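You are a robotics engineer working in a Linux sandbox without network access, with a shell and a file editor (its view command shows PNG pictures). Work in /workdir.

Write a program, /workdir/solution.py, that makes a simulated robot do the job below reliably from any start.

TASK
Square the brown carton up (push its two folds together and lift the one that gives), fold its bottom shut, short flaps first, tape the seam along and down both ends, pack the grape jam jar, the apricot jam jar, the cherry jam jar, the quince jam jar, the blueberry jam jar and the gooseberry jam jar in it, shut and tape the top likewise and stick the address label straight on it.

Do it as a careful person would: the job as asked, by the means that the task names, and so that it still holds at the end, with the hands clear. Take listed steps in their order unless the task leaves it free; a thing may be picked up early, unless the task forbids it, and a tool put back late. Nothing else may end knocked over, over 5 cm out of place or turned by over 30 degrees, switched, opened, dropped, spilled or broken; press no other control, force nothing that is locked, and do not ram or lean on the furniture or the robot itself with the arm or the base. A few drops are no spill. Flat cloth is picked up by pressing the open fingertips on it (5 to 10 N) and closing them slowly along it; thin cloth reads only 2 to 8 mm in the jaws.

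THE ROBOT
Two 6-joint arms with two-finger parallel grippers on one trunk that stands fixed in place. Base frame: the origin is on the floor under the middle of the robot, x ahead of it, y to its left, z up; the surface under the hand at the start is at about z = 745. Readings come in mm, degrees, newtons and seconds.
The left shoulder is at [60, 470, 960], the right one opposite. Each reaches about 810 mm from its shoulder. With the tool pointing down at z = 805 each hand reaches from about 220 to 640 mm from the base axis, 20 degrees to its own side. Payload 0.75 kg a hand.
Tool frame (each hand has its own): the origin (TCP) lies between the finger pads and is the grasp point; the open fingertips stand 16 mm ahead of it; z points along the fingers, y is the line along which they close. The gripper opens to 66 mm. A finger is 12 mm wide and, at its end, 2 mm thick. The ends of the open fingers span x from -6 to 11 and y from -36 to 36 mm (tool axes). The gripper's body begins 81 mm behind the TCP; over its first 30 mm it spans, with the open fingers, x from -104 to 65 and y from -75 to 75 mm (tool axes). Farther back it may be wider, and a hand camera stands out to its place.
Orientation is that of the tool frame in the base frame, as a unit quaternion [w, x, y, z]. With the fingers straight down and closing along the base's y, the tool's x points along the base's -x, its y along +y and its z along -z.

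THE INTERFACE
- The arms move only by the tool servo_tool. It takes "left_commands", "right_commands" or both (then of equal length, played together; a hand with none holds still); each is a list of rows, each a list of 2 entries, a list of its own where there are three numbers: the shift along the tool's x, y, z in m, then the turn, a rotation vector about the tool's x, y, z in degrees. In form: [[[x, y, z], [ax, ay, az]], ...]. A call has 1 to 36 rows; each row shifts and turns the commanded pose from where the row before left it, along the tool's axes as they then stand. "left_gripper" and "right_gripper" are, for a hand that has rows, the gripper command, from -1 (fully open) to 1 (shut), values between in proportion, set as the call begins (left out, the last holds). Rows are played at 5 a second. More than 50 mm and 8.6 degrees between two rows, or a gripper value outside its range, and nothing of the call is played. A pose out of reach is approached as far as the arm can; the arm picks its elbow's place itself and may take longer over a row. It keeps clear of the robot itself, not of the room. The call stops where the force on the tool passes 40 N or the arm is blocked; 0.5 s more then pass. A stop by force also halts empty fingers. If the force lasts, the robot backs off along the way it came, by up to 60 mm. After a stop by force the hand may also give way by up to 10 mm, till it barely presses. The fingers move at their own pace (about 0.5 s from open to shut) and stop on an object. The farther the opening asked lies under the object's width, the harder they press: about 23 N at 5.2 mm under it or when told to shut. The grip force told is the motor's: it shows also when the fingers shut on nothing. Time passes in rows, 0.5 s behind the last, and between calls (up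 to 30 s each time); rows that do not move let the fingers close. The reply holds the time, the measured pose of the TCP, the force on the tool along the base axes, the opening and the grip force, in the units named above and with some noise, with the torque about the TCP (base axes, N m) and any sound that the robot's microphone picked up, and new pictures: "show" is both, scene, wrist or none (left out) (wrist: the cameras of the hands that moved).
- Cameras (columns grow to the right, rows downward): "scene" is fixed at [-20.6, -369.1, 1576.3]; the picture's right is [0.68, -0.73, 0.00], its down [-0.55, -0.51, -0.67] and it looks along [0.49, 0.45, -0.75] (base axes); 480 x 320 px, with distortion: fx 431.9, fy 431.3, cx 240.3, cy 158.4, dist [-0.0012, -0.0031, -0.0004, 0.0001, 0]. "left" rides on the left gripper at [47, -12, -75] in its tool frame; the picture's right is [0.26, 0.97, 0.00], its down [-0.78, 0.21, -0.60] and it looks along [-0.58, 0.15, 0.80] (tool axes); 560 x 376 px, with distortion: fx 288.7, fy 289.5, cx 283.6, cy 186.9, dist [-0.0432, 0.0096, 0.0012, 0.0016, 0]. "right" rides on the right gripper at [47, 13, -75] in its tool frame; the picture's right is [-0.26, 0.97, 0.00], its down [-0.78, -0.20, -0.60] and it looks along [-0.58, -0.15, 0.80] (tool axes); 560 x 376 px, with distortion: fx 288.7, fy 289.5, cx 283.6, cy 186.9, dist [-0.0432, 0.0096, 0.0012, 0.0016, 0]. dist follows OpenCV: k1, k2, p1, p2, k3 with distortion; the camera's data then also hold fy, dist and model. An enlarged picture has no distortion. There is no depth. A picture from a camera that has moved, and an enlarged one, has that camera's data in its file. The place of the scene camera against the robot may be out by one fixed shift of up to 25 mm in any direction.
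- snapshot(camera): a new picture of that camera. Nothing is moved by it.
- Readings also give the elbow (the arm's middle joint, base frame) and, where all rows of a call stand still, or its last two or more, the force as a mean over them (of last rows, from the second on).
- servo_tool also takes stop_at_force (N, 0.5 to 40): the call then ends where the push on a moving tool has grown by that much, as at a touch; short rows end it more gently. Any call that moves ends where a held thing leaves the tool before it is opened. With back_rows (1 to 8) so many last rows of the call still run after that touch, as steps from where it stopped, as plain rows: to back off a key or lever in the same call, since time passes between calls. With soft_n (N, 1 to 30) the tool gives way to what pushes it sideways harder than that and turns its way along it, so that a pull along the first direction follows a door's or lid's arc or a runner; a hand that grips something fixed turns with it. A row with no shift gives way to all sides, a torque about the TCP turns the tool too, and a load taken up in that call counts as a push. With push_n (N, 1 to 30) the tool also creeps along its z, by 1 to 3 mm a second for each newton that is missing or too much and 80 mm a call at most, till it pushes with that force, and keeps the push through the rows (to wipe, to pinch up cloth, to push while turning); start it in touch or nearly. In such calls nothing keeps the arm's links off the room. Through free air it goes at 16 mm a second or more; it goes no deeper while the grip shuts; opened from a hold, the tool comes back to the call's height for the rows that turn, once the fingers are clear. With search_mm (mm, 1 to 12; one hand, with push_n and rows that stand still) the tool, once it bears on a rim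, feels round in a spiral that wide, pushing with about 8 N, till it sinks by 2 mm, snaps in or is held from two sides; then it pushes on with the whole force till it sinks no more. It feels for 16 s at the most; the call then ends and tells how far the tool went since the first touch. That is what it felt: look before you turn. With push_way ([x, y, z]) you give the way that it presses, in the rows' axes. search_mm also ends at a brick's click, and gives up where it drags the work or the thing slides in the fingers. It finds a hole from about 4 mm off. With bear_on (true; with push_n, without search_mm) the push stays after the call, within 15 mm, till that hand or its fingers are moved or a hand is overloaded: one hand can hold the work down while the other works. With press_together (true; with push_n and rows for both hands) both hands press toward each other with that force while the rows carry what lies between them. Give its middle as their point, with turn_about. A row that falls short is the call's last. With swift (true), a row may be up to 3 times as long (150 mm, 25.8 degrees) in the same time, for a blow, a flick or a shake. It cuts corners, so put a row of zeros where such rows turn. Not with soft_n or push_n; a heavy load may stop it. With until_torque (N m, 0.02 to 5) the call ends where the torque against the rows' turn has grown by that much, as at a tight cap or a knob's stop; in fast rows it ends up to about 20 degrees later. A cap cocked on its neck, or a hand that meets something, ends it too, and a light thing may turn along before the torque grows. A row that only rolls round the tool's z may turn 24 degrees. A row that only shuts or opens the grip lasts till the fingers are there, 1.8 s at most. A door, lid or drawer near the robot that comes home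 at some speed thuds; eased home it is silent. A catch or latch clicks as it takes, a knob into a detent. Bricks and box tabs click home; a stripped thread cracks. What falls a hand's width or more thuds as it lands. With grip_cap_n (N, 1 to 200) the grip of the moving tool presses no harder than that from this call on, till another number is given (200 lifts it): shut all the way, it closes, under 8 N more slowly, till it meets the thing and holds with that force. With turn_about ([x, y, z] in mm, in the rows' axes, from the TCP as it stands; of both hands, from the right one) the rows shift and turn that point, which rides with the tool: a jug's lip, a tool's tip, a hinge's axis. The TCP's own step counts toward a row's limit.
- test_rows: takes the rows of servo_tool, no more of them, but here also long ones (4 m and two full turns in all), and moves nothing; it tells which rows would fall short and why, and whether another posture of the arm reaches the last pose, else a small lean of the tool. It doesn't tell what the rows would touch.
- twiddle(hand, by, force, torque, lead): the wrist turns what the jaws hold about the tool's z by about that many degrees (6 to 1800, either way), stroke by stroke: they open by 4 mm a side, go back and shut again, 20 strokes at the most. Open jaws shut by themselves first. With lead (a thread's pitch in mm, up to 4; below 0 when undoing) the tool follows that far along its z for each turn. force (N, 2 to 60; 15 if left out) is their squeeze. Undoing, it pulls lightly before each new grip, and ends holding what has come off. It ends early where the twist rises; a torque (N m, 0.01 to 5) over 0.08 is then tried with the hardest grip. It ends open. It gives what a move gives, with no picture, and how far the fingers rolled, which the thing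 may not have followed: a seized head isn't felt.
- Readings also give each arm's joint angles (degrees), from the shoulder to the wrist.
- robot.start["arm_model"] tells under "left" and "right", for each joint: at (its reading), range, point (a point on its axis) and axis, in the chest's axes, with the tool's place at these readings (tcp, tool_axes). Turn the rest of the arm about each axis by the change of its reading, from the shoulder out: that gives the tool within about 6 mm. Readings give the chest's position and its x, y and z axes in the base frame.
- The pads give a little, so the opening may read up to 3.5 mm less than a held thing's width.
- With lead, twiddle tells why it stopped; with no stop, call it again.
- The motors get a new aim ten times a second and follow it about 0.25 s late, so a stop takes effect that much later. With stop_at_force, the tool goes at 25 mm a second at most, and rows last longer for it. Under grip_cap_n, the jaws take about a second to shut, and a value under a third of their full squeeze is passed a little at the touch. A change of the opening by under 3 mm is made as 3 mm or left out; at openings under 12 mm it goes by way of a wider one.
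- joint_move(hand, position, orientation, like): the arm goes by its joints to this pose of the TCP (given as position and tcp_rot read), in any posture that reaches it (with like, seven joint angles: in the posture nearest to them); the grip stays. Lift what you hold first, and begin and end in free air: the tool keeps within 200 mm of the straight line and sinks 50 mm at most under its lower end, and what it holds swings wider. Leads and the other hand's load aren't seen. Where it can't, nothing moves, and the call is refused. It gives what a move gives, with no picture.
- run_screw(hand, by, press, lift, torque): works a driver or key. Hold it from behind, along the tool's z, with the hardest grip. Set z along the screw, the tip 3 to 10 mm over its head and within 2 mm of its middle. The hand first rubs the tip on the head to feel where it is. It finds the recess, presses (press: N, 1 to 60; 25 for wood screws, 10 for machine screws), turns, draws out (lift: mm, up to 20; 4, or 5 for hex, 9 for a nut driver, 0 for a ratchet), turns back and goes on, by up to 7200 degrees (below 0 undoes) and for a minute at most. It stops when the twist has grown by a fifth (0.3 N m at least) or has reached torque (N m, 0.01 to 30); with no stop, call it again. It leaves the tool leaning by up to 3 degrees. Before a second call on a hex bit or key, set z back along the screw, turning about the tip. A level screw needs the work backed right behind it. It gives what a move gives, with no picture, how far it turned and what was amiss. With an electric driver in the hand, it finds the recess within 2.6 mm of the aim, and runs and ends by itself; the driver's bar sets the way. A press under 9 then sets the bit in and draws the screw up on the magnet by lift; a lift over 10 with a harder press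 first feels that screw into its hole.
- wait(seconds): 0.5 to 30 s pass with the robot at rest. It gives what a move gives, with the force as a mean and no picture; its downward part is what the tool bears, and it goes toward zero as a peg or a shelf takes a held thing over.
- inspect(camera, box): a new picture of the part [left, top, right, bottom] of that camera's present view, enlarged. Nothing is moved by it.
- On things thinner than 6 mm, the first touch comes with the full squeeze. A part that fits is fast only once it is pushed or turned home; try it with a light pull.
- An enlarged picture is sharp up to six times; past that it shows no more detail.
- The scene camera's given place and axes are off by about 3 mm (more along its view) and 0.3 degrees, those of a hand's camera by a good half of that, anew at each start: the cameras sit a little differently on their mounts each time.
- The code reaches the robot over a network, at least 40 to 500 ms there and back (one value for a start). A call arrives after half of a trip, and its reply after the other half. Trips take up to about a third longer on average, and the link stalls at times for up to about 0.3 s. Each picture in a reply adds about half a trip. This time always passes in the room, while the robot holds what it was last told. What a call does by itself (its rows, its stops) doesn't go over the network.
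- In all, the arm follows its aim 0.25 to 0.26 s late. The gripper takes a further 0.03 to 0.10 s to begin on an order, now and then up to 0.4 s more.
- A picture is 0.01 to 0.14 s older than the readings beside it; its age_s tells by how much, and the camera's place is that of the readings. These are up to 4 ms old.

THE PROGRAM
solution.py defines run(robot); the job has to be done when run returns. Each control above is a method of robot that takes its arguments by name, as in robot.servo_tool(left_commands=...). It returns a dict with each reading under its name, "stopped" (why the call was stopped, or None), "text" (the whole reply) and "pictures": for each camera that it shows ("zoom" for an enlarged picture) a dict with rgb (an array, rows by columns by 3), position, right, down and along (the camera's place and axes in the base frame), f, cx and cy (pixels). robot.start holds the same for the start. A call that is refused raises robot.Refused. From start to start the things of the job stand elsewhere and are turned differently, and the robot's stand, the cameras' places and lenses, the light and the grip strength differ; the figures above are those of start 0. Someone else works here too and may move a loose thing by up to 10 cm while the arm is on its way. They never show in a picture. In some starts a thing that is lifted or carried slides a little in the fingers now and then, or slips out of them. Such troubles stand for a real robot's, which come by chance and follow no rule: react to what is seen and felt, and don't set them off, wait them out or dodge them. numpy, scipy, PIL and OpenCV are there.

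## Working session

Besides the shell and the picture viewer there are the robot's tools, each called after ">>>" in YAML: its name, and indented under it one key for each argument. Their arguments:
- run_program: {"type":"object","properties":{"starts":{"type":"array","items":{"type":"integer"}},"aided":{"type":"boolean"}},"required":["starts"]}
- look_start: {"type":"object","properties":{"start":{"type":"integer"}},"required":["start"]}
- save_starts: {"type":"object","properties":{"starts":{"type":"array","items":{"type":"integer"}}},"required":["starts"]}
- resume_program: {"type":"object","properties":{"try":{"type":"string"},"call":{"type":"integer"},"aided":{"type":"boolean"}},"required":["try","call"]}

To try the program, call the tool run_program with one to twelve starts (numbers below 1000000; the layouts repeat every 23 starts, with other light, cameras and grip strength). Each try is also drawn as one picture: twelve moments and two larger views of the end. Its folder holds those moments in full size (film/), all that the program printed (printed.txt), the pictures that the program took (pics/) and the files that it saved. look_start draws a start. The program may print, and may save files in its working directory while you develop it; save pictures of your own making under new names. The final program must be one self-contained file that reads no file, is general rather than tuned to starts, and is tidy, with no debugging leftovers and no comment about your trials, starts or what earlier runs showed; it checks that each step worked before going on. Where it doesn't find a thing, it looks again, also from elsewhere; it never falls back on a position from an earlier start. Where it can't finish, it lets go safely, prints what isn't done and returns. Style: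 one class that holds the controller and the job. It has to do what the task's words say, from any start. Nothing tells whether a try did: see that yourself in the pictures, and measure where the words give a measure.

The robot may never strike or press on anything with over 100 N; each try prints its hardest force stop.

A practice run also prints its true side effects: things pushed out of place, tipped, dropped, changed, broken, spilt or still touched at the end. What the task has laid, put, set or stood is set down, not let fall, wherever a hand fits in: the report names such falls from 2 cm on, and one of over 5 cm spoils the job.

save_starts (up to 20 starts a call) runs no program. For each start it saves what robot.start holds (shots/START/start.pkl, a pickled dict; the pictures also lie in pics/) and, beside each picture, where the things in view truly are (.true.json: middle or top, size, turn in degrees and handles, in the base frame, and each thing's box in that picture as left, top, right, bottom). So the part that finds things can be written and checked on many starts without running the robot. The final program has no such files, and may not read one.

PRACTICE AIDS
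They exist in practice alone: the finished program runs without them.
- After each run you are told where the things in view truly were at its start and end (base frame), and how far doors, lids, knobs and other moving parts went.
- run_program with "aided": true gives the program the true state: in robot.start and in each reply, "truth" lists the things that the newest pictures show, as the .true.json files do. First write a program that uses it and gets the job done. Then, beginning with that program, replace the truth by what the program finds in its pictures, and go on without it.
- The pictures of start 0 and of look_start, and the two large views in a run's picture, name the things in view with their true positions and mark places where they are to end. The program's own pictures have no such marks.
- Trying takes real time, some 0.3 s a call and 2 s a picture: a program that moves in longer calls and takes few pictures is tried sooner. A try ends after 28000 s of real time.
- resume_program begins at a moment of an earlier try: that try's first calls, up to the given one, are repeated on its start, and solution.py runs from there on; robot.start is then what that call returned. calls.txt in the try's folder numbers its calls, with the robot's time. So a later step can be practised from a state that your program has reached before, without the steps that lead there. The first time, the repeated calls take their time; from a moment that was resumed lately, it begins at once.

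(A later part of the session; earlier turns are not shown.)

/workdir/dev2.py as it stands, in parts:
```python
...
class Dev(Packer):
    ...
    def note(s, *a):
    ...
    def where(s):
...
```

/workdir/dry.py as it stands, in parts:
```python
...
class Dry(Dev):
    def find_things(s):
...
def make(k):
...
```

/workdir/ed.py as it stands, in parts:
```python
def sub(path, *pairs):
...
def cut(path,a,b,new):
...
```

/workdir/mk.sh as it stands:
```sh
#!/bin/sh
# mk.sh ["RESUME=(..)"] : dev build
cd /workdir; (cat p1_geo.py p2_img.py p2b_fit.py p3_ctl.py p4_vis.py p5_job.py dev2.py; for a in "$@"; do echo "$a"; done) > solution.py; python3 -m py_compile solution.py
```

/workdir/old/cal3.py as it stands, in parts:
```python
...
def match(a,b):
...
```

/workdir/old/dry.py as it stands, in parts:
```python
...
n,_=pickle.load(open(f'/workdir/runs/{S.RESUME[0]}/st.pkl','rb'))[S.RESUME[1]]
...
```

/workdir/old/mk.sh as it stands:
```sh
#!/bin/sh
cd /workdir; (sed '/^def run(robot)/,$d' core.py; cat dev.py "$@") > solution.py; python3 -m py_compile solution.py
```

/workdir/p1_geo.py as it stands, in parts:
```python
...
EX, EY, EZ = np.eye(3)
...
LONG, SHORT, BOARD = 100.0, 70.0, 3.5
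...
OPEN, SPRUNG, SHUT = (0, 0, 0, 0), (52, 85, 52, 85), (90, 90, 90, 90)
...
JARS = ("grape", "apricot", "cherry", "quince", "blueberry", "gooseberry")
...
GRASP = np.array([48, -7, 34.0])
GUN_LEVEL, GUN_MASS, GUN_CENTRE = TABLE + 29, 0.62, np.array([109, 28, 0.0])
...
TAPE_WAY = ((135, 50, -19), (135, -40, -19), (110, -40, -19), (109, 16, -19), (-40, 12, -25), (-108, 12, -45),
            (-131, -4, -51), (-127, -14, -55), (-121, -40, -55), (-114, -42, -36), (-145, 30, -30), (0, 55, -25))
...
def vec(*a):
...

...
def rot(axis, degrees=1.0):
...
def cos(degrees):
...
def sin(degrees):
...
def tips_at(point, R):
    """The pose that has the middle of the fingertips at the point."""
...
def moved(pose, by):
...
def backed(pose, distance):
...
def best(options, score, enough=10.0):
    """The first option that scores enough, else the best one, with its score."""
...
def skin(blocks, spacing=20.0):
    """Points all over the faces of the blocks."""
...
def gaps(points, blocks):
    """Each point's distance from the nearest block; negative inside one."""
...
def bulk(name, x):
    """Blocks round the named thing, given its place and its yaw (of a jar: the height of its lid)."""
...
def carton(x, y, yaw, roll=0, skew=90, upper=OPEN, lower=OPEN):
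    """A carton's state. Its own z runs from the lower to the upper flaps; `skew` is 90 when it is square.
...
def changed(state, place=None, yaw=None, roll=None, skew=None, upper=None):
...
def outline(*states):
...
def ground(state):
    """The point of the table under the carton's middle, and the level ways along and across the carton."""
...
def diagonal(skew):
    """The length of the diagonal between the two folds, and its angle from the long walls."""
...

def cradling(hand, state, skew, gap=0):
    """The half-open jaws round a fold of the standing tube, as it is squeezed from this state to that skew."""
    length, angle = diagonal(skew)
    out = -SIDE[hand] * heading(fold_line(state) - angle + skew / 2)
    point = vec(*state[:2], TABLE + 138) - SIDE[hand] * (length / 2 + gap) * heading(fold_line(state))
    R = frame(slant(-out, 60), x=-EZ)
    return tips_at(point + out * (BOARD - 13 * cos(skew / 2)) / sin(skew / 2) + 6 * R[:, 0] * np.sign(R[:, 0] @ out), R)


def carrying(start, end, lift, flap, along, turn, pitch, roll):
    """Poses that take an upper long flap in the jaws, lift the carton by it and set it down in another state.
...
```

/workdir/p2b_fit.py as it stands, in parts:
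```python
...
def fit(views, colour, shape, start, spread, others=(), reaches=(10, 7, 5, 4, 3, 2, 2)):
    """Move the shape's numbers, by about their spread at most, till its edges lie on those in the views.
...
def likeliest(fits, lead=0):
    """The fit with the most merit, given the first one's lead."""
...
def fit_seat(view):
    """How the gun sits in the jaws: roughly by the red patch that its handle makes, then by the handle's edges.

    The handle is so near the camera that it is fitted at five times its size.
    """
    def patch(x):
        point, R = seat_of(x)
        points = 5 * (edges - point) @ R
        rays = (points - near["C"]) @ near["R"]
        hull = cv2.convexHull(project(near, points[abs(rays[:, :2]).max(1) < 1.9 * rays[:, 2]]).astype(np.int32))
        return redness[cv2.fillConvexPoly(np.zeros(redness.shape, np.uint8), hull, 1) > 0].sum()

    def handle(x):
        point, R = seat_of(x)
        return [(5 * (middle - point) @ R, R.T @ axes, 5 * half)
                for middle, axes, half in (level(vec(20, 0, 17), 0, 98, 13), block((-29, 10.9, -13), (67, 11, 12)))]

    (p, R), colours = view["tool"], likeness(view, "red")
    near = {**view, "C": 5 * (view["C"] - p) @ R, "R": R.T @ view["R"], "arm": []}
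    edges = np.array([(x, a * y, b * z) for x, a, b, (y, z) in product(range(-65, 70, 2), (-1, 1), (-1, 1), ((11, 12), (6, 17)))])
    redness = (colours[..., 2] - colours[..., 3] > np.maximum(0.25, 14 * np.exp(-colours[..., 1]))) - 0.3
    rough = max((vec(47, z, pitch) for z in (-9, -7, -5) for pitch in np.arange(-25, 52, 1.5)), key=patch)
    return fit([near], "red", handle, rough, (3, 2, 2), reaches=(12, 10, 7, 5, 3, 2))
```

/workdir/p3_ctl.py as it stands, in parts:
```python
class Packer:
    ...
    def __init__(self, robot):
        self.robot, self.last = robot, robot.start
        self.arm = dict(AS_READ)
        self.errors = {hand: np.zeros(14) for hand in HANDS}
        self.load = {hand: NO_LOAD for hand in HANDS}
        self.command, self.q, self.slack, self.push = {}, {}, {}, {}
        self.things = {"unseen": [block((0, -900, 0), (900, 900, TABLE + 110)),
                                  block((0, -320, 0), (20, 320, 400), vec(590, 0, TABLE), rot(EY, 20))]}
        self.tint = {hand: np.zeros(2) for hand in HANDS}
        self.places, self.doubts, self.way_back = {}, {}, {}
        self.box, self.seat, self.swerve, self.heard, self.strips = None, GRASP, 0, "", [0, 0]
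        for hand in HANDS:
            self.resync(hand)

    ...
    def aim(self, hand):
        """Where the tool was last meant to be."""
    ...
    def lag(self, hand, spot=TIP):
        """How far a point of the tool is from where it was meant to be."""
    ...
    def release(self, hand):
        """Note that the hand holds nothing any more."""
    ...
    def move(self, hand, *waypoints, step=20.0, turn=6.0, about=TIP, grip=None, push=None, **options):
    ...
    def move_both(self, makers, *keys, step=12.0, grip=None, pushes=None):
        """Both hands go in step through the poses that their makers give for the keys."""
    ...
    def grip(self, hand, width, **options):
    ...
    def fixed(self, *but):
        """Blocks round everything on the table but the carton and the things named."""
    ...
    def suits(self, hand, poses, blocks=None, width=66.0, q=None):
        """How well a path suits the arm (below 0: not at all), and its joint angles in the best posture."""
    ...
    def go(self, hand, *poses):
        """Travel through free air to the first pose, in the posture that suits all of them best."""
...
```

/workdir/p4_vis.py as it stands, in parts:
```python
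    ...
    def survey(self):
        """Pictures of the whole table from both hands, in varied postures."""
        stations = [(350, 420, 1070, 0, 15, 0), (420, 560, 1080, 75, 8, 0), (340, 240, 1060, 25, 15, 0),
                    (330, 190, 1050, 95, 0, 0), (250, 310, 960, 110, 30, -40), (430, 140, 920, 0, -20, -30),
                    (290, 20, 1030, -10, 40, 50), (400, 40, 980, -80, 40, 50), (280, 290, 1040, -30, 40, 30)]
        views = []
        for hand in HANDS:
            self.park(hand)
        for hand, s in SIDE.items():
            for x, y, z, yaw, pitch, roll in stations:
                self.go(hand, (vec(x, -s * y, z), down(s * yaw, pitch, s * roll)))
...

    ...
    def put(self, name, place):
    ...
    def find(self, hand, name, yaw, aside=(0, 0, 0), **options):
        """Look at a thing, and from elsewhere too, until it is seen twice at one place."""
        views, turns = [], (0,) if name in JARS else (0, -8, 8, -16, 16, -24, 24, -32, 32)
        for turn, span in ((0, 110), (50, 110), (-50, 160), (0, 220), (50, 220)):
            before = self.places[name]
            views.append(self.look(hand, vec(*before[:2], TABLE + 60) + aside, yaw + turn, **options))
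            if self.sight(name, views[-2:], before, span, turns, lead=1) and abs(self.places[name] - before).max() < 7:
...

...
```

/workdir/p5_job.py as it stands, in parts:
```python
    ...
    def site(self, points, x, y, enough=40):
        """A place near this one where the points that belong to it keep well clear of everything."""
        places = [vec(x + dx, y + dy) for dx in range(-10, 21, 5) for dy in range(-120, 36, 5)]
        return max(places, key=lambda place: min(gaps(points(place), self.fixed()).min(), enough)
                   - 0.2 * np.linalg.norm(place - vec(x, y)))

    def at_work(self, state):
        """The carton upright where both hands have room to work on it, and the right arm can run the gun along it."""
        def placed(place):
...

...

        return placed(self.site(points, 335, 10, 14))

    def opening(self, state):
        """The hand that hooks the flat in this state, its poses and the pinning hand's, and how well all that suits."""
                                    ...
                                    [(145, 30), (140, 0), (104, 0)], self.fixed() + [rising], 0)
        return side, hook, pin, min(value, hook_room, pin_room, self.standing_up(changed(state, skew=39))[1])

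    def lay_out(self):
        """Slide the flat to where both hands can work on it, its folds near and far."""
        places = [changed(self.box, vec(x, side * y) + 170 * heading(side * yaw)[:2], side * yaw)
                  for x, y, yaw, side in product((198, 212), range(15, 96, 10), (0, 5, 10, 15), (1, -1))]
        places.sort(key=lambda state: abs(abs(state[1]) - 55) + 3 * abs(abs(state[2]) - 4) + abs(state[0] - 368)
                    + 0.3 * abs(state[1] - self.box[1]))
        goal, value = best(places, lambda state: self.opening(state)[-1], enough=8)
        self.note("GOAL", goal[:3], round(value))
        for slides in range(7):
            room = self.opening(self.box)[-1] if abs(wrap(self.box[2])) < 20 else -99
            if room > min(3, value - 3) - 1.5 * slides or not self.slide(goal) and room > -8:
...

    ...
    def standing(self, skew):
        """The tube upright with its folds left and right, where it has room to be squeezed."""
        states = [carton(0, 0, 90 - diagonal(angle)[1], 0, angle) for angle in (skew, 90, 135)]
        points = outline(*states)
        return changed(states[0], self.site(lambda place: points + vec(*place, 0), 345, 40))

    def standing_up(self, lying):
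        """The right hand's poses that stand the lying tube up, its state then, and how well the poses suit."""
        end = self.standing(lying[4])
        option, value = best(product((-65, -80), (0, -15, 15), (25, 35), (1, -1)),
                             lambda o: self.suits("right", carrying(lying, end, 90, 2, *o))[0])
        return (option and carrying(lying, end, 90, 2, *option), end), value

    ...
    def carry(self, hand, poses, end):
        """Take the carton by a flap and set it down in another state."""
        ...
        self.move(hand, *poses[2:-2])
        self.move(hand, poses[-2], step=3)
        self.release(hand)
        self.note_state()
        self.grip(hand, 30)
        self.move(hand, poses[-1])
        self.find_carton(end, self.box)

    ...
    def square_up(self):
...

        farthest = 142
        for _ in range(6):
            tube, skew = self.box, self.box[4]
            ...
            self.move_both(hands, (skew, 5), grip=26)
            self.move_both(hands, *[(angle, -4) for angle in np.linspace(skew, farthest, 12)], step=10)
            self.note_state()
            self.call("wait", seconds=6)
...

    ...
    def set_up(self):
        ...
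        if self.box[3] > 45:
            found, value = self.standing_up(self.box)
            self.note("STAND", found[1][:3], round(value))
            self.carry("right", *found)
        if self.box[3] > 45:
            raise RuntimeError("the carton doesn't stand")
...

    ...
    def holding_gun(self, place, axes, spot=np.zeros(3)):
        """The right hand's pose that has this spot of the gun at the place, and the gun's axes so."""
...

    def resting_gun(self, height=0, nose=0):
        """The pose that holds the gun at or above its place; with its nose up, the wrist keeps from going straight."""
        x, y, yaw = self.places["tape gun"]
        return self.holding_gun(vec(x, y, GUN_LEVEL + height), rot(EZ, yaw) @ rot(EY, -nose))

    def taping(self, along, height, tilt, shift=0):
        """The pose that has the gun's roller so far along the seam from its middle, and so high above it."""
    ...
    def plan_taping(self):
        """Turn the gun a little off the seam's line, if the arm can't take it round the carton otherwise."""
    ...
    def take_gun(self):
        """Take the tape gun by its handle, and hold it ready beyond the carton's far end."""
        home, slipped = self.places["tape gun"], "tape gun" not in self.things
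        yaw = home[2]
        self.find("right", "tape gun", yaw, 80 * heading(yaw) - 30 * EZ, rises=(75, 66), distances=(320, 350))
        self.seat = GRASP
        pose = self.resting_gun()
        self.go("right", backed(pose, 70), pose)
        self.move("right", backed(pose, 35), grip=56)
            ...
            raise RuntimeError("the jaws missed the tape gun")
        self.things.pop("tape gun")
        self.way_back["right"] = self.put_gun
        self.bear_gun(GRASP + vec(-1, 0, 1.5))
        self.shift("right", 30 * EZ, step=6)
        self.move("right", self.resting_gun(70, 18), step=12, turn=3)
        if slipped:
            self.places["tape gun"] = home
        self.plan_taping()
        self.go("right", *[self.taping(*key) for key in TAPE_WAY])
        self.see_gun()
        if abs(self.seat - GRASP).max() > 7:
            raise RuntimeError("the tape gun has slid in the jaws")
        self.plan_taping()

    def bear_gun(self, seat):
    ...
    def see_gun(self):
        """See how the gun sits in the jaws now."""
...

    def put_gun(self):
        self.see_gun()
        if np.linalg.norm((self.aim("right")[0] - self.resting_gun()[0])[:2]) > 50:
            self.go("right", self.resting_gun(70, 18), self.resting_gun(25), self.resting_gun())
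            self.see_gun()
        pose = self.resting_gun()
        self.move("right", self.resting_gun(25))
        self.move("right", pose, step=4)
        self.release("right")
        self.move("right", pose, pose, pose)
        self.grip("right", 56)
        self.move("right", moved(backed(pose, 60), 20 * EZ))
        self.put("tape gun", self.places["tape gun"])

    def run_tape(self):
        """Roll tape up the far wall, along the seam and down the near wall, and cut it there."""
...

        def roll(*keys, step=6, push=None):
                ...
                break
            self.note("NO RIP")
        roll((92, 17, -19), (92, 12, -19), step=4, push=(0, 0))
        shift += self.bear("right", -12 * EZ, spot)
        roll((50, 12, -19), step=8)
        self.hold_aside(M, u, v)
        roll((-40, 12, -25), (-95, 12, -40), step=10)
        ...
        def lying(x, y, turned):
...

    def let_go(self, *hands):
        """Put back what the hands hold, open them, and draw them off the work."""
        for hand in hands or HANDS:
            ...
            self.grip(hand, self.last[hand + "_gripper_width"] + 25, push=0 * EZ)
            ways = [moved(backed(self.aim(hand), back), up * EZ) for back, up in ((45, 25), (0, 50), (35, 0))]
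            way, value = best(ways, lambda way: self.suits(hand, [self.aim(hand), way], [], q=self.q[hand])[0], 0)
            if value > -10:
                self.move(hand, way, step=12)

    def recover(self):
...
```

```bash
cd /workdir && rm -rf bak && mkdir bak && cp p*.py dev2.py bak/ && python3 - <<'E'
from ed import *
sub('p1_geo.py',
("def cradling(hand, state, skew, gap=0):","def cradling(hand, state, skew, gap=0, width=26):"),
("""    return tips_at(point + out * (BOARD - 13 * cos(skew / 2)) / sin(skew / 2) + 6 * R[:, 0] * np.sign(R[:, 0] @ out), R)""",
"""    depth = (width / 2 * cos(skew / 2) - BOARD) / sin(skew / 2)
    return tips_at(point - depth * out + 6 * R[:, 0] * np.sign(R[:, 0] @ out), R)"""))
sub('p2b_fit.py',
("""    redness = (colours[..., 2] - colours[..., 3] > np.maximum(0.25, 14 * np.exp(-colours[..., 1]))) - 0.3
    rough = max((vec(47, z, pitch) for z in (-9, -7, -5) for pitch in np.arange(-25, 52, 1.5)), key=patch)
    return fit([near], "red", handle, rough, (3, 2, 2), reaches=(12, 10, 7, 5, 3, 2))""",
"""    light, red = colours[..., 1], colours[..., 2] - colours[..., 3]
    redness = np.where(red > np.maximum(0.25, 14 * np.exp(-light)), 1, -np.clip(light - 3, 0, 0.6))
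    starts = [max((vec(47, z, pitch) for pitch in np.arange(-25, 66, 1.5)), key=patch) for z in range(-11, 26, 2)]
    return likeliest([fit([near], "red", handle, start, (3, 2, 2), reaches=(10, 7, 5, 3, 2))
                      for start in sorted(starts, key=patch, reverse=True)[:4]], 1)"""))
sub('p3_ctl.py',
("""        self.box, self.seat, self.swerve, self.heard, self.strips = None, GRASP, 0, "", [0, 0]
""","""        self.box, self.gun_home, self.seat, self.swerve = None, None, GRASP, 0
        self.heard, self.strips = "", [0, 0]
"""))
sub('p4_vis.py',
("""        views, turns = [], (0,) if name in JARS else (0, -8, 8, -16, 16, -24, 24, -32, 32)
        for turn, span in ((0, 110), (50, 110), (-50, 160), (0, 220), (50, 220)):
            before = self.places[name]
""","""        views = []
        for turn, span, turned in ((0, 110, 32), (50, 110, 32), (-50, 160, 64), (0, 220, 96), (50, 220, 96)):
            before, turns = self.places[name], (0,) if name in JARS else range(-turned, turned + 1, 8)
"""))
sub('p5_job.py',
('''        """A place near this one where the points that belong to it keep well clear of everything."""
        places = [vec(x + dx, y + dy) for dx in range(-10, 21, 5) for dy in range(-120, 36, 5)]
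        return max(places, key=lambda place: min(gaps(points(place), self.fixed()).min(), enough)
                   - 0.2 * np.linalg.norm(place - vec(x, y)))
''','''        """How good the best place near this one is, where the points that belong to it keep clear of everything, and it."""
        places = [(x + dx, y + dy) for dx in range(-10, 21, 5) for dy in range(-120, 36, 5)]
        return max((min(gaps(points(place), self.fixed()).min(), enough) - 0.2 * np.linalg.norm(place - vec(x, y)), place)
                   for place in places)
'''),
("        return placed(self.site(points, 335, 10, 14))","        return placed(self.site(points, 335, 10, 14)[1])"),
("        return side, hook, pin, min(value, hook_room, pin_room, self.standing_up(changed(state, skew=39))[1])",
 "        return side, hook, pin, min(value, hook_room, pin_room)"),
('''        """Slide the flat to where both hands can work on it, its folds near and far."""
''','''        """Slide the flat to where both hands can work on it, its folds near and far."""
        def score(state):
            value = self.opening(state)[-1]
            return min(value, self.standing_up(changed(state, skew=39), upright)[1]) if value > -15 else value

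        upright = self.standing(39)
'''),
("goal, value = best(places, lambda state: self.opening(state)[-1], enough=8)","goal, value = best(places, score, enough=8)"),
("room = self.opening(self.box)[-1] if abs","room = score(self.box) if abs"),
('''        """The tube upright with its folds left and right, where it has room to be squeezed."""
        states = [carton(0, 0, 90 - diagonal(angle)[1], 0, angle) for angle in (skew, 90, 135)]
        points = outline(*states)
        return changed(states[0], self.site(lambda place: points + vec(*place, 0), 345, 40))

    def standing_up(self, lying):
        """The right hand's poses that stand the lying tube up, its state then, and how well the poses suit."""
        end = self.standing(lying[4])
''','''        """The tube upright with its folds left and right, where it has room to swing as it lands and to be squeezed."""
        def sited(line):
            tube, *squeezed = [carton(0, 0, line - diagonal(angle)[1], 0, angle) for angle in (skew, 90, 135)]
            points = outline(*squeezed, *[changed(tube, swing * ground(tube)[2][:2]) for swing in (-35, 0, 35)])
            value, place = self.site(lambda place: points + vec(*place, 0), 345, 40, 30)
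            return value - 0.3 * abs(line - 90), changed(tube, place)

        return max(map(sited, (90, 80, 100, 72)), key=lambda found: found[0])[1]

    def standing_up(self, lying, end):
        """The right hand's poses that stand the lying tube up, and how well they suit."""
'''),
("        return (option and carrying(lying, end, 90, 2, *option), end), value","        return option and carrying(lying, end, 90, 2, *option), value"),
('''        self.move(hand, poses[-2], step=3)
        self.release(hand)
''','''        self.move(hand, poses[-2], step=3)
        if self.lag(hand)[2] > 9:
            raise RuntimeError("the carton has come down on something")
        self.release(hand)
'''),
('''            self.move_both(hands, *[(angle, -4) for angle in np.linspace(skew, farthest, 12)], step=10)
''','''            self.move_both(hands, (skew, 2, jaws(skew)), step=5)
            stages = [skew, *[angle for angle in (55, 80) if angle > skew + 8], farthest]
            for first, last in zip(stages, stages[1:]):
                self.move_both(hands, (first, 0, jaws(first)), (first, -2, jaws(first)), grip=jaws(first), step=4)
                self.move_both(hands, *[(angle, -4, jaws(first)) for angle in np.linspace(first, last, 7)[1:]], step=10)
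'''),
('''        farthest = 142
''','''        def jaws(skew):
            """A sharp fold would jam deep in wide jaws."""
            return np.interp(skew, (25, 45, 75), (12, 16, 26))

        farthest = 142
'''),
('''            found, value = self.standing_up(self.box)
            self.note("STAND", found[1][:3], round(value))
            self.carry("right", *found)
''','''            upright = self.standing(self.box[4])
            poses, value = self.standing_up(self.box, upright)
            self.note("STAND", upright[:3], round(value))
            self.carry("right", poses if value > -8 else None, upright)
'''),
# gun
('''    def resting_gun(self, height=0, nose=0):
        """The pose that holds the gun at or above its place; with its nose up, the wrist keeps from going straight."""
        x, y, yaw = self.places["tape gun"]
        return self.holding_gun(vec(x, y, GUN_LEVEL + height), rot(EZ, yaw) @ rot(EY, -nose))
''','''    def resting_gun(self, place, height=0, nose=0):
        """The pose that holds the gun at or above a place; with its nose up, the wrist keeps from going straight."""
        return self.holding_gun(vec(*place[:2], GUN_LEVEL + height), rot(EZ, place[2]) @ rot(EY, -nose))
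'''),
('''        home, slipped = self.places["tape gun"], "tape gun" not in self.things
        yaw = home[2]
''','''        yaw = self.places["tape gun"][2]
'''),
('''        self.seat = GRASP
        pose = self.resting_gun()
''','''        self.seat, place = GRASP, self.places["tape gun"]
        pose = self.resting_gun(place)
'''),
('''        self.things.pop("tape gun")
''','''        self.things.pop("tape gun")
        self.gun_home = self.gun_home or tuple(place)
'''),
('''        self.move("right", self.resting_gun(70, 18), step=12, turn=3)
        if slipped:
            self.places["tape gun"] = home
        self.plan_taping()
        self.go("right", *[self.taping(*key) for key in TAPE_WAY])
        self.see_gun()
        if abs(self.seat - GRASP).max() > 7:
            raise RuntimeError("the tape gun has slid in the jaws")
        self.plan_taping()
''','''        self.move("right", self.resting_gun(place, 70, 18), step=12, turn=3)
        self.check_gun()
        self.go("right", *[self.taping(*key) for key in TAPE_WAY])
        self.check_gun()
'''),
('''    def put_gun(self):
        self.see_gun()
        if np.linalg.norm((self.aim("right")[0] - self.resting_gun()[0])[:2]) > 50:
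            self.go("right", self.resting_gun(70, 18), self.resting_gun(25), self.resting_gun())
            self.see_gun()
        pose = self.resting_gun()
        self.move("right", self.resting_gun(25))
''','''    def check_gun(self):
        self.see_gun()
        if abs(self.seat - GRASP).max() > 9:
            raise RuntimeError("the tape gun has slid in the jaws")
        self.plan_taping()

    def put_gun(self):
        """Lay the gun back where it was first taken, however it sits in the jaws."""
        resting = partial(self.resting_gun, self.gun_home)
        self.see_gun()
        if np.linalg.norm((self.aim("right")[0] - resting()[0])[:2]) > 50:
            self.go("right", resting(70, 18), resting(25), resting())
            self.see_gun()
        pose = resting()
        self.move("right", resting(25))
'''),
('''        self.release("right")
        self.move("right", pose, pose, pose)
        self.grip("right", 56)
        self.move("right", moved(backed(pose, 60), 20 * EZ))
        self.put("tape gun", self.places["tape gun"])
''','''        self.release("right")
        self.put("tape gun", vec(*self.gun_home))
        self.gun_home = None
        self.move("right", pose, pose, pose)
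        self.grip("right", 56)
        self.move("right", moved(backed(pose, 60), 20 * EZ))
'''),
('''            self.note("NO RIP")
''','''            self.note("NO RIP")
        else:
            roll((135, 50, -19), push=(0, 0))
            raise RuntimeError("the tape doesn't stick to the carton")
'''),
)
E
cat ed.py; ./mk.sh UNTIL=2 && time python3 dry.py
```

```text
def sub(path, *pairs):
    s=open(path).read()
    for a,b in pairs:
        assert s.count(a)==1,(path,a,s.count(a))
        s=s.replace(a,b)
    open(path,'w').write(s)
def cut(path,a,b,new):
    s=open(path).read(); i=s.index(a); j=s.index(b,i) if b else len(s)
    open(path,'w').write(s[:i]+new+s[j:])
0 GO ST TU TU  9s
1 GO W ST TU  5s
2 GO W ST TU  14s
3 GO ST4 TU TU  6s
4 GO W ST TU TU TU  6s
5 GO-7 W ST TU  29s
6 GO W ST TU TU TU  13s
7 GO W ST TU TU TU  5s
8 GO5 W ST TU  30s
9 GO W W ST TU TU TU  7s
10 GO W ST TU  7s
11 GO ST TU  5s
12 GO W ST TU TU  10s
13 GO W ST TU  7s
14 GO W W ST TU TU  11s
15 GO1 W ST5 TU  29s
16 GO W W ST TU TU  8s
17 GO W ST TU TU  6s
18 GO W ST TU TU  5s
19 GO W W ST TU  9s
20 GO W ST TU  7s
21 GO2 W W ST TU TU TU  17s
22 GO W ST TU TU TU  24s
real	2m18.695s
user	4m22.141s
sys	0m0.216s
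```

```bash
cd /workdir && ./mk.sh && cat > t33.py <<'E'
from dry import *
def one(k):
    out=[]
    for seat,when in (((47,21,55),2),((47,21,55),1),((47,8,46),2),((47,-7,10),2),((47,22,32),2)):
        b=make(k); sys.stdout=open('/dev/null','w'); b.find_things(); b.box=b.at_work(carton(0,0,0,upper=SHUT)); n=[0]
        def see():
            n[0]+=1; b.bear_gun(vec(*seat) if n[0]>=when else vec(47,-6,36.5))
        b.see_gun=see
        try: b.take_gun(); out.append('took')
        except RuntimeError as e:
            try: b.let_go('right'); out.append('ok')
            except RuntimeError as e: out.append(str(e)[10:25]+':'+'/'.join(f'{x.name}:{x.lineno}' for x in traceback.extract_tb(e.__traceback__)[2:4]))
    return k,out
if __name__=='__main__':
    from multiprocessing import Pool
    with Pool(2) as p:
        for r in p.imap(one,range(23)): print(r,flush=True)
E
time python3 t33.py
```

```text
(0, ["hand can't reac:put_gun:1901/move:1005", "hand can't reac:put_gun:1901/move:1005", 'ok', 'ok', 'ok'])
(1, ['ok', 'ok', 'ok', 'ok', 'ok'])
(2, ['ok', 'ok', 'ok', 'ok', 'ok'])
(3, ['ok', 'ok', 'ok', 'ok', 'ok'])
(4, ["hand can't reac:put_gun:1901/move:1005", "hand can't reac:put_gun:1901/move:1005", 'ok', 'ok', 'ok'])
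(5, ["hand can't reac:put_gun:1891/go:1166", "hand can't reac:put_gun:1901/move:1005", "hand can't reac:put_gun:1891/go:1166", 'ok', 'ok'])
(6, ['ok', 'ok', 'ok', 'ok', 'ok'])
(7, ['ok', 'ok', 'ok', 'ok', 'ok'])
(8, ['ok', 'ok', 'ok', 'ok', 'ok'])
(9, ["hand can't reac:put_gun:1901/move:1005", "hand can't reac:put_gun:1901/move:1005", 'ok', 'ok', 'ok'])
(10, ['ok', 'ok', 'ok', 'ok', 'ok'])
(11, ['ok', 'ok', 'ok', 'ok', 'ok'])
(12, ['ok', 'ok', 'ok', 'ok', 'ok'])
(13, ['ok', 'ok', 'ok', 'ok', 'ok'])
(14, ['ok', 'ok', 'ok', 'ok', 'ok'])
(15, ['ok', 'ok', 'ok', 'ok', 'ok'])
(16, ['ok', 'ok', 'ok', 'ok', 'ok'])
(17, ['ok', 'ok', 'ok', 'ok', 'ok'])
(18, ["hand can't reac:put_gun:1891/go:1166", "hand can't reac:put_gun:1901/move:1005", "hand can't reac:put_gun:1891/go:1166", 'ok', 'ok'])
(19, ['ok', 'ok', 'ok', 'ok', 'ok'])
(20, ['ok', 'ok', 'ok', 'ok', 'ok'])
(21, ['ok', 'ok', 'ok', 'ok', 'ok'])
(22, ['ok', 'ok', 'ok', 'ok', 'ok'])
real	0m38.609s
user	1m13.359s
sys	0m0.236s
```

```bash
cd /workdir && python3 - <<'E'
from ed import *
cut('p5_job.py','    def put_gun(self):','    def run_tape(self):','''    def put_gun(self):
        """Lay the gun back where it was first taken, or as near as the arm gets with it as it sits in the jaws."""
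        def way(place):
            return [self.resting_gun(place, *key) for key in ((70, 18), (25,), (0,))]

        def score(place):
            return min(self.suits("right", way(place), [])[0], gaps(skin(bulk("tape gun", place)), self.fixed()).min() - 10)

        self.see_gun()
        place, _ = best([self.gun_home + vec(ahead, 0, turn) for ahead in (0, 18, 32) for turn in (0, 12, -12)], score, -5)
        if np.linalg.norm((self.aim("right")[0] - way(place)[0][0])[:2]) > 20:
            self.go("right", *way(place))
            self.see_gun()
        _, above, pose = way(place)
        self.move("right", above)
        self.move("right", pose, step=4)
        self.release("right")
        self.put("tape gun", place)
        self.gun_home = None
        self.move("right", pose, pose, pose)
        self.grip("right", 56)
        self.draw_off("right")

''')
sub('p5_job.py',
('''            ways = [moved(backed(self.aim(hand), back), up * EZ) for back, up in ((45, 25), (0, 50), (35, 0))]
            way, value = best(ways, lambda way: self.suits(hand, [self.aim(hand), way], [], q=self.q[hand])[0], 0)
            if value > -10:
                self.move(hand, way, step=12)
''','''            self.draw_off(hand)
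'''),
('''    def let_go(self, *hands):
''','''    def draw_off(self, hand):
        ways = [moved(backed(self.aim(hand), back), up * EZ) for back, up in ((55, 22), (0, 55), (35, 0))]
        way, value = best(ways, lambda way: self.suits(hand, [self.aim(hand), way], [], q=self.q[hand])[0], -4)
        if value > -12:
            self.move(hand, way, step=12)

    def let_go(self, *hands):
'''))
s=open('t33.py').read().replace("try: b.let_go('right'); out.append('ok')","home=b.gun_home\n            try: b.let_go('right'); out.append('ok%s'%(b.places['tape gun']-home)[::2].round().astype(int))")
s=s.replace("(47,22,32),2))","(47,22,32),2),((47,-6,36.5),2))").replace("try: b.take_gun(); out.append('took')","try: b.take_gun(); raise RuntimeError('x')")
open('t33.py','w').write(s)
E
./mk.sh && time python3 t33.py
```

```text
(0, ['ok[  0 -12]', 'ok[  0 -12]', 'ok[0 0]', 'ok[0 0]', 'ok[0 0]', 'ok[0 0]'])
(1, ['ok[0 0]', 'ok[0 0]', 'ok[0 0]', 'ok[0 0]', 'ok[ 0 12]', 'ok[0 0]'])
(2, ['ok[0 0]', 'ok[0 0]', 'ok[0 0]', 'ok[0 0]', 'ok[ 0 12]', 'ok[0 0]'])
(3, ['ok[0 0]', 'ok[0 0]', 'ok[0 0]', 'ok[0 0]', 'ok[0 0]', 'ok[0 0]'])
(4, ['ok[  0 -12]', 'ok[  0 -12]', 'ok[0 0]', 'ok[0 0]', 'ok[0 0]', 'ok[0 0]'])
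(5, ['ok[18 12]', 'ok[18 12]', 'ok[18 12]', 'ok[18  0]', 'ok[18  0]', 'ok[18  0]'])
(6, ['ok[0 0]', 'ok[0 0]', 'ok[0 0]', 'ok[0 0]', 'ok[0 0]', 'ok[0 0]'])
(7, ['ok[0 0]', 'ok[0 0]', 'ok[0 0]', 'ok[0 0]', 'ok[  0 -12]', 'ok[0 0]'])
(8, ['ok[0 0]', 'ok[0 0]', 'ok[0 0]', 'ok[0 0]', 'ok[0 0]', 'ok[0 0]'])
(9, ['ok[ 0 12]', 'ok[ 0 12]', 'ok[ 0 12]', 'ok[0 0]', 'ok[0 0]', 'ok[0 0]'])
(10, ['ok[18  0]', 'ok[18  0]', 'ok[18  0]', 'ok[18  0]', 'ok[18  0]', 'ok[18  0]'])
(11, ['ok[0 0]', 'ok[0 0]', 'ok[0 0]', 'ok[0 0]', 'ok[ 0 12]', 'ok[0 0]'])
(12, ['ok[0 0]', 'ok[0 0]', 'ok[0 0]', 'ok[0 0]', 'ok[0 0]', 'ok[0 0]'])
(13, ['ok[0 0]', 'ok[0 0]', 'ok[0 0]', 'ok[0 0]', 'ok[0 0]', 'ok[0 0]'])
(14, ['ok[0 0]', 'ok[0 0]', 'ok[0 0]', 'ok[0 0]', 'ok[ 0 12]', 'ok[0 0]'])
(15, ['ok[0 0]', 'ok[0 0]', 'ok[0 0]', 'ok[0 0]', 'ok[0 0]', 'ok[0 0]'])
(16, ['ok[0 0]', 'ok[0 0]', 'ok[0 0]', 'ok[0 0]', 'ok[0 0]', 'ok[0 0]'])
(17, ['ok[0 0]', 'ok[0 0]', 'ok[0 0]', 'ok[0 0]', 'ok[0 0]', 'ok[0 0]'])
(18, ['ok[32 12]', 'ok[32 12]', 'ok[18 12]', 'ok[0 0]', 'ok[0 0]', 'ok[ 0 12]'])
(19, ['ok[0 0]', 'ok[0 0]', 'ok[0 0]', 'ok[0 0]', 'ok[0 0]', 'ok[0 0]'])
(20, ['ok[0 0]', 'ok[0 0]', 'ok[0 0]', 'ok[0 0]', 'ok[0 0]', 'ok[0 0]'])
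(21, ['ok[0 0]', 'ok[0 0]', 'ok[0 0]', 'ok[0 0]', 'ok[0 0]', 'ok[0 0]'])
(22, ['ok[0 0]', 'ok[0 0]', 'ok[0 0]', 'ok[0 0]', 'ok[  0 -12]', 'ok[0 0]'])
real	0m59.136s
user	1m36.713s
sys	0m0.289s
```

```bash
cd /workdir && python3 - <<'E'
from ed import *
sub('p5_job.py',
('''            return min(self.suits("right", way(place), [])[0], gaps(skin(bulk("tape gun", place)), self.fixed()).min() - 10)
''','''            return min(self.suits("right", way(place), [])[0], gaps(skin(bulk("tape gun", place)), self.fixed()[1:]).min() - 12)
'''),("for turn in (0, 12, -12)], score, -5)","for turn in (0, 12, -12)], score, -9)"))
E
./mk.sh && time python3 t33.py | awk '{print $1, $(NF-1), $NF}' | tr '\n' ' '; python3 t33.py | grep -v "^([0-9]*, \['ok[^']*', 'ok[^']*', 'ok[^']*', 'ok[^']*', 'ok[^']*', 'ok[^']*'\]"
```

```text
(0, 'ok[0 0]']) (1, 'ok[0 0]']) (2, 'ok[0 0]']) (3, 'ok[0 0]']) (4, 'ok[0 0]']) (5, 'ok[0 0]']) (6, 'ok[0 0]']) (7, 'ok[0 0]']) (8, 'ok[0 0]']) (9, 'ok[0 0]']) (10, 'ok[0 0]']) (11, 'ok[0 0]']) (12, 'ok[0 0]']) (13, 'ok[0 0]']) (14, 'ok[0 0]']) (15, 'ok[0 0]']) (16, 'ok[0 0]']) (17, 'ok[0 0]']) (18, 'ok[0 0]']) (19, 'ok[0 0]']) (20, 'ok[0 0]']) (21, 'ok[0 0]']) (22, 'ok[0 0]']) 
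real	0m54.465s
user	1m35.432s
sys	0m0.347s
```

```bash
cd /workdir && cat > fin.py <<'E'
"""clean build -> final.py"""
import re,sys
s=''.join(open(f).read() for f in 'p1_geo.py p2_img.py p2b_fit.py p3_ctl.py p4_vis.py p5_job.py'.split())
s=''.join(l for l in s.splitlines(True) if not re.match(r'\s*self\.(note\w*|mark)\(',l))
open('final.py','w').write(s); compile(s,'final.py','exec'); print(len(s.splitlines()),'lines',len(s),'chars')
E
python3 fin.py; python3 -m pyflakes final.py 2>&1 | head; ./mk.sh "MAXTROUBLE=7"
```

```text
2241 lines 113279 chars
python3.13: No module named pyflakes
```

>>> run_program:
  starts: [47,48,51,52,54,56,57,58,59,60,61,62]
  aided: true

```text
start 47: the program ran to its end; ended at 557 s after 276 calls; force stops 0; side effects: none; picture: runs/120_start47/film.png
truly, at the start (base frame, mm): grape jam jar middle [573.0, 440.0, 783.0], turned 136.0 degrees; brown carton inside top [314.0, -72.0, 818.0], turned 11.0 degrees; apricot jam jar middle [517.0, 510.0, 783.0], turned 114.0 degrees; cherry jam jar middle [504.0, 385.0, 783.0], turned 148.0 degrees; quince jam jar middle [448.0, 455.0, 783.0], turned 123.0 degrees; blueberry jam jar middle [435.0, 330.0, 783.0], turned 128.0 degrees; gooseberry jam jar middle [379.0, 400.0, 783.0], turned 140.0 degrees; address label middle [441.0, -212.0, 820.0], turned -96.0 degrees; brown carton left top flap middle [262.0, 43.0, 753.0], turned to 0.0 degrees (shut 90.0, open 0.0); brown carton front top flap middle [290.0, 52.0, 747.0], turned to 0.0 degrees (shut 90.0, open 0.0); brown carton left wall middle [276.0, -36.0, 753.0], turned to 2.0 degrees (shut 90.0, open 0.0); brown carton back top flap middle [428.0, 78.0, 756.0], turned to 0.0 degrees (shut 90.0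, open 0.0); brown carton left bottom flap middle [291.0, -115.0, 753.0], turned to 0.0 degrees (shut 90.0, open 0.0); brown carton back wall middle [443.0, -5.0, 756.0], turned to 178.0 degrees (shut 90.0, open 0.0); brown carton front bottom flap middle [321.0, -113.0, 747.0], turned to 0.0 degrees (shut 90.0, open 0.0); brown carton right top flap middle [458.0, 79.0, 749.0], turned to -0.0 degrees (shut 90.0, open 0.0)
truly, at the end (base frame, mm): brown carton middle [408.0, 4.0, 864.0], turned 87.0 degrees; grape jam jar middle [573.0, 440.0, 783.0], turned 136.0 degrees; brown carton inside top [337.0, 8.0, 906.0], turned 87.0 degrees; apricot jam jar middle [517.0, 510.0, 783.0], turned 114.0 degrees; gooseberry jam jar middle [379.0, 400.0, 783.0], turned 140.0 degrees; address label middle [441.0, -212.0, 820.0], turned -96.0 degrees; brown carton right bottom flap middle [386.0, 169.0, 944.0], turned to -0.8 degrees (shut 90.0, open 0.0); brown carton back bottom flap middle [346.0, 132.0, 948.0], turned to -2.2 degrees (shut 90.0, open 0.0); brown carton right wall middle [385.0, 169.0, 864.0], turned to 27.6 degrees (shut 90.0, open 0.0); brown carton back wall middle [347.0, 132.0, 864.0], turned to 152.4 degrees (shut 90.0, open 0.0); brown carton left bottom flap middle [370.0, -33.0, 944.0], turned to -0.9 degrees (shut 90.0, open 0.0); brown carton front bottom flap middle [408.0, 4.0, 948.0], turned to 1.1 degrees (shut 90.0, open 0.0); brown carton right top flap middle [385.0, 168.0, 784.0], turned to 0.1 degrees (shut 90.0, open 0.0); brown carton left wall middle [370.0, -33.0, 864.0], turned to 27.6 degrees (shut 90.0, open 0.0); brown carton back top flap middle [347.0, 132.0, 780.0], turned to 0.1 degrees (shut 90.0, open 0.0); label feeder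 middle [467.0, -215.0, 782.0], turned -96.0 degrees
truly, parts that move: brown carton left top flap turns from 90 (shut) to 0 (open) degrees: 0 at the start, -0.9 to 0.3 on the way, -0.8 at the end; brown carton front top flap turns from 90 (shut) to 0 (open) degrees: 0 at the start, -0.1 to 1.3 on the way, 0.3 at the end; brown carton left wall turns from 90 (shut) to 0 (open) degrees: 2 at the start, 2 to 51.9 on the way, 27.6 at the end; brown carton back top flap turns from 90 (shut) to 0 (open) degrees: 0 at the start, -0.7 to 2.2 on the way, 0.1 at the end; brown carton left bottom flap turns from 90 (shut) to 0 (open) degrees: 0 at the start, -1.9 to 0 on the way, -0.9 at the end; brown carton back wall turns from 90 (shut) to 0 (open) degrees: 178 at the start, 82.1 to 178 on the way, 152.4 at the end; brown carton front bottom flap turns from 90 (shut) to 0 (open) degrees: 0 at the start, 0 to 2.6 on the way, 1.1 at the end; brown carton right top flap turns from 90 (shut) to 0 (open) degrees: -0 at the start, -0.3 to 0.6 on the way, 0.1 at the end
Trouble: stopped in row 5 (left hand): the held thing left the tool; the commanded pose is now the measured one
Trouble: stopped in row 1 (left hand): the held thing left the tool; the commanded pose is now the measured one
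Trouble: stopped in row 13 (right hand): the arm was blocked; the commanded pose is now the measured one
Trouble: stopped in row 13 (right hand): the arm was blocked; the commanded pose is now the measured one
Trouble: stopped in row 4 (left hand): the held thing left the tool; the commanded pose is now the measured one
Not done: squaring the carton up; shutting and taping its bottom; turning it over; packing the grape jam jar; packing the apricot jam jar; packing the cherry jam jar; packing the quince jam jar; packing the blueberry jam jar; packing the gooseberry jam jar; shutting and taping its top; sticking the label on

start 48: the program ran to its end; ended at 495 s after 269 calls; force stops 1, the hardest at 40 N; side effects: none; picture: runs/120_start48/film.png
truly, at the start (base frame, mm): brown carton middle [303.0, -58.0, 747.0], turned 1.0 degrees; grape jam jar middle [389.0, 363.0, 783.0], turned -61.0 degrees; brown carton inside top [304.0, -100.0, 818.0], turned 1.0 degrees; apricot jam jar middle [422.0, 279.0, 783.0], turned -83.0 degrees; cherry jam jar middle [471.0, 395.0, 783.0], turned -49.0 degrees; quince jam jar middle [504.0, 311.0, 783.0], turned -74.0 degrees; blueberry jam jar middle [553.0, 427.0, 783.0], turned -69.0 degrees; gooseberry jam jar middle [586.0, 344.0, 783.0], turned -57.0 degrees; address label middle [406.0, -248.0, 820.0], turned -79.0 degrees; brown carton left wall middle [273.0, -58.0, 753.0], turned to 2.0 degrees (shut 90.0, open 0.0); brown carton front top flap middle [301.0, 26.0, 747.0], turned to 0.0 degrees (shut 90.0, open 0.0); brown carton back wall middle [443.0, -55.0, 756.0], turned to 178.0 degrees (shut 90.0, open 0.0); brown carton left top flap middle [271.0, 22.0, 753.0], turned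 to 0.0 degrees (shut 90.0, open 0.0); brown carton back top flap middle [441.0, 29.0, 756.0], turned to 0.0 degrees (shut 90.0, open 0.0); brown carton front bottom flap middle [305.0, -141.0, 747.0], turned to 0.0 degrees (shut 90.0, open 0.0); brown carton left bottom flap middle [275.0, -138.0, 753.0], turned to 0.0 degrees (shut 90.0, open 0.0)
truly, at the end (base frame, mm): brown carton middle [483.0, 0.0, 864.0], turned 109.0 degrees; grape jam jar middle [389.0, 363.0, 783.0], turned -61.0 degrees; brown carton inside top [415.0, -23.0, 906.0], turned 109.0 degrees; apricot jam jar middle [422.0, 279.0, 783.0], turned -83.0 degrees; cherry jam jar middle [471.0, 395.0, 783.0], turned -49.0 degrees; quince jam jar middle [504.0, 311.0, 783.0], turned -74.0 degrees; blueberry jam jar middle [553.0, 427.0, 783.0], turned -69.0 degrees; gooseberry jam jar middle [586.0, 344.0, 783.0], turned -57.0 degrees; address label middle [406.0, -248.0, 820.0], turned -79.0 degrees; brown carton right bottom flap middle [399.0, 144.0, 944.0], turned to -1.3 degrees (shut 90.0, open 0.0); brown carton back bottom flap middle [378.0, 95.0, 948.0], turned to 1.4 degrees (shut 90.0, open 0.0); brown carton right wall middle [399.0, 143.0, 864.0], turned to 27.6 degrees (shut 90.0, open 0.0); brown carton back wall middle [377.0, 95.0, 864.0], turned to 152.4 degrees (shut 90.0, open 0.0); brown carton left bottom flap middle [461.0, -49.0, 944.0], turned to -0.7 degrees (shut 90.0, open 0.0); label feeder middle [432.0, -243.0, 782.0], turned -79.0 degrees; brown carton right top flap middle [399.0, 143.0, 784.0], turned to -0.1 degrees (shut 90.0, open 0.0)
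truly, parts that move: brown carton left wall turns from 90 (shut) to 0 (open) degrees: 2 at the start, 2 to 55.2 on the way, 27.6 at the end; brown carton front top flap turns from 90 (shut) to 0 (open) degrees: 0 at the start, -0.2 to 1.3 on the way, 1.3 at the end; brown carton back wall turns from 90 (shut) to 0 (open) degrees: 178 at the start, 79.5 to 178 on the way, 152.4 at the end; brown carton left top flap turns from 90 (shut) to 0 (open) degrees: 0 at the start, -1.4 to 0.4 on the way, -1.3 at the end; brown carton back top flap turns from 90 (shut) to 0 (open) degrees: 0 at the start, -0.7 to 1.6 on the way, -0.2 at the end; brown carton front bottom flap turns from 90 (shut) to 0 (open) degrees: 0 at the start, 0 to 2.9 on the way, 1.3 at the end; brown carton left bottom flap turns from 90 (shut) to 0 (open) degrees: 0 at the start, -2.1 to 0.5 on the way, -0.7 at the end; brown carton back bottom flap turns from 90 (shut) to 0 (open) degrees: 0 at the start, -12.9 to 3.6 on the way, 1.4 at the end
Trouble: stopped in row 3 (left hand): the held thing left the tool; the commanded pose is now the measured one
Trouble: stopped in row 5 (left hand): the held thing left the tool; the commanded pose is now the measured one
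Trouble: stopped in row 12 (left hand): the force on the tool passed its limit at 40 N (the readings are from after the stop); the commanded pose is now the measured one
Trouble: stopped in row 1 (right hand): the held thing left the tool; the commanded pose is now the measured one
Trouble: stopped in row 13 (right hand): the arm was blocked; the commanded pose is now the measured one
Not done: squaring the carton up; shutting and taping its bottom; turning it over; packing the grape jam jar; packing the apricot jam jar; packing the cherry jam jar; packing the quince jam jar; packing the blueberry jam jar; packing the gooseberry jam jar; shutting and taping its top; sticking the label on

start 51: the program ran to its end; ended at 978 s after 197 calls; force stops 0; side effects: none; picture: runs/120_start51/film.png
truly, at the start (base frame, mm): grape jam jar middle [246.0, 241.0, 783.0], turned -63.0 degrees; brown carton inside top [295.0, -126.0, 818.0], turned -3.0 degrees; apricot jam jar middle [274.0, 156.0, 783.0], turned -85.0 degrees; cherry jam jar middle [329.0, 269.0, 783.0], turned -51.0 degrees; quince jam jar middle [358.0, 184.0, 783.0], turned -76.0 degrees; blueberry jam jar middle [412.0, 297.0, 783.0], turned -71.0 degrees; gooseberry jam jar middle [441.0, 212.0, 783.0], turned -59.0 degrees; address label middle [411.0, -288.0, 820.0], turned -122.0 degrees; jam jar board middle [343.0, 227.0, 750.0], turned -71.0 degrees; brown carton left top flap middle [272.0, -2.0, 753.0], turned to 0.0 degrees (shut 90.0, open 0.0); brown carton left wall middle [268.0, -82.0, 753.0], turned to 2.0 degrees (shut 90.0, open 0.0); brown carton front top flap middle [303.0, 0.0, 747.0], turned to 0.0 degrees (shut 90.0, open 0.0); brown carton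 left bottom flap middle [263.0, -162.0, 753.0], turned to 0.0 degrees (shut 90.0, open 0.0); brown carton front bottom flap middle [293.0, -167.0, 747.0], turned to 0.0 degrees (shut 90.0, open 0.0); brown carton back top flap middle [442.0, -8.0, 756.0], turned to 0.0 degrees (shut 90.0, open 0.0); brown carton back wall middle [437.0, -92.0, 756.0], turned to 178.0 degrees (shut 90.0, open 0.0)
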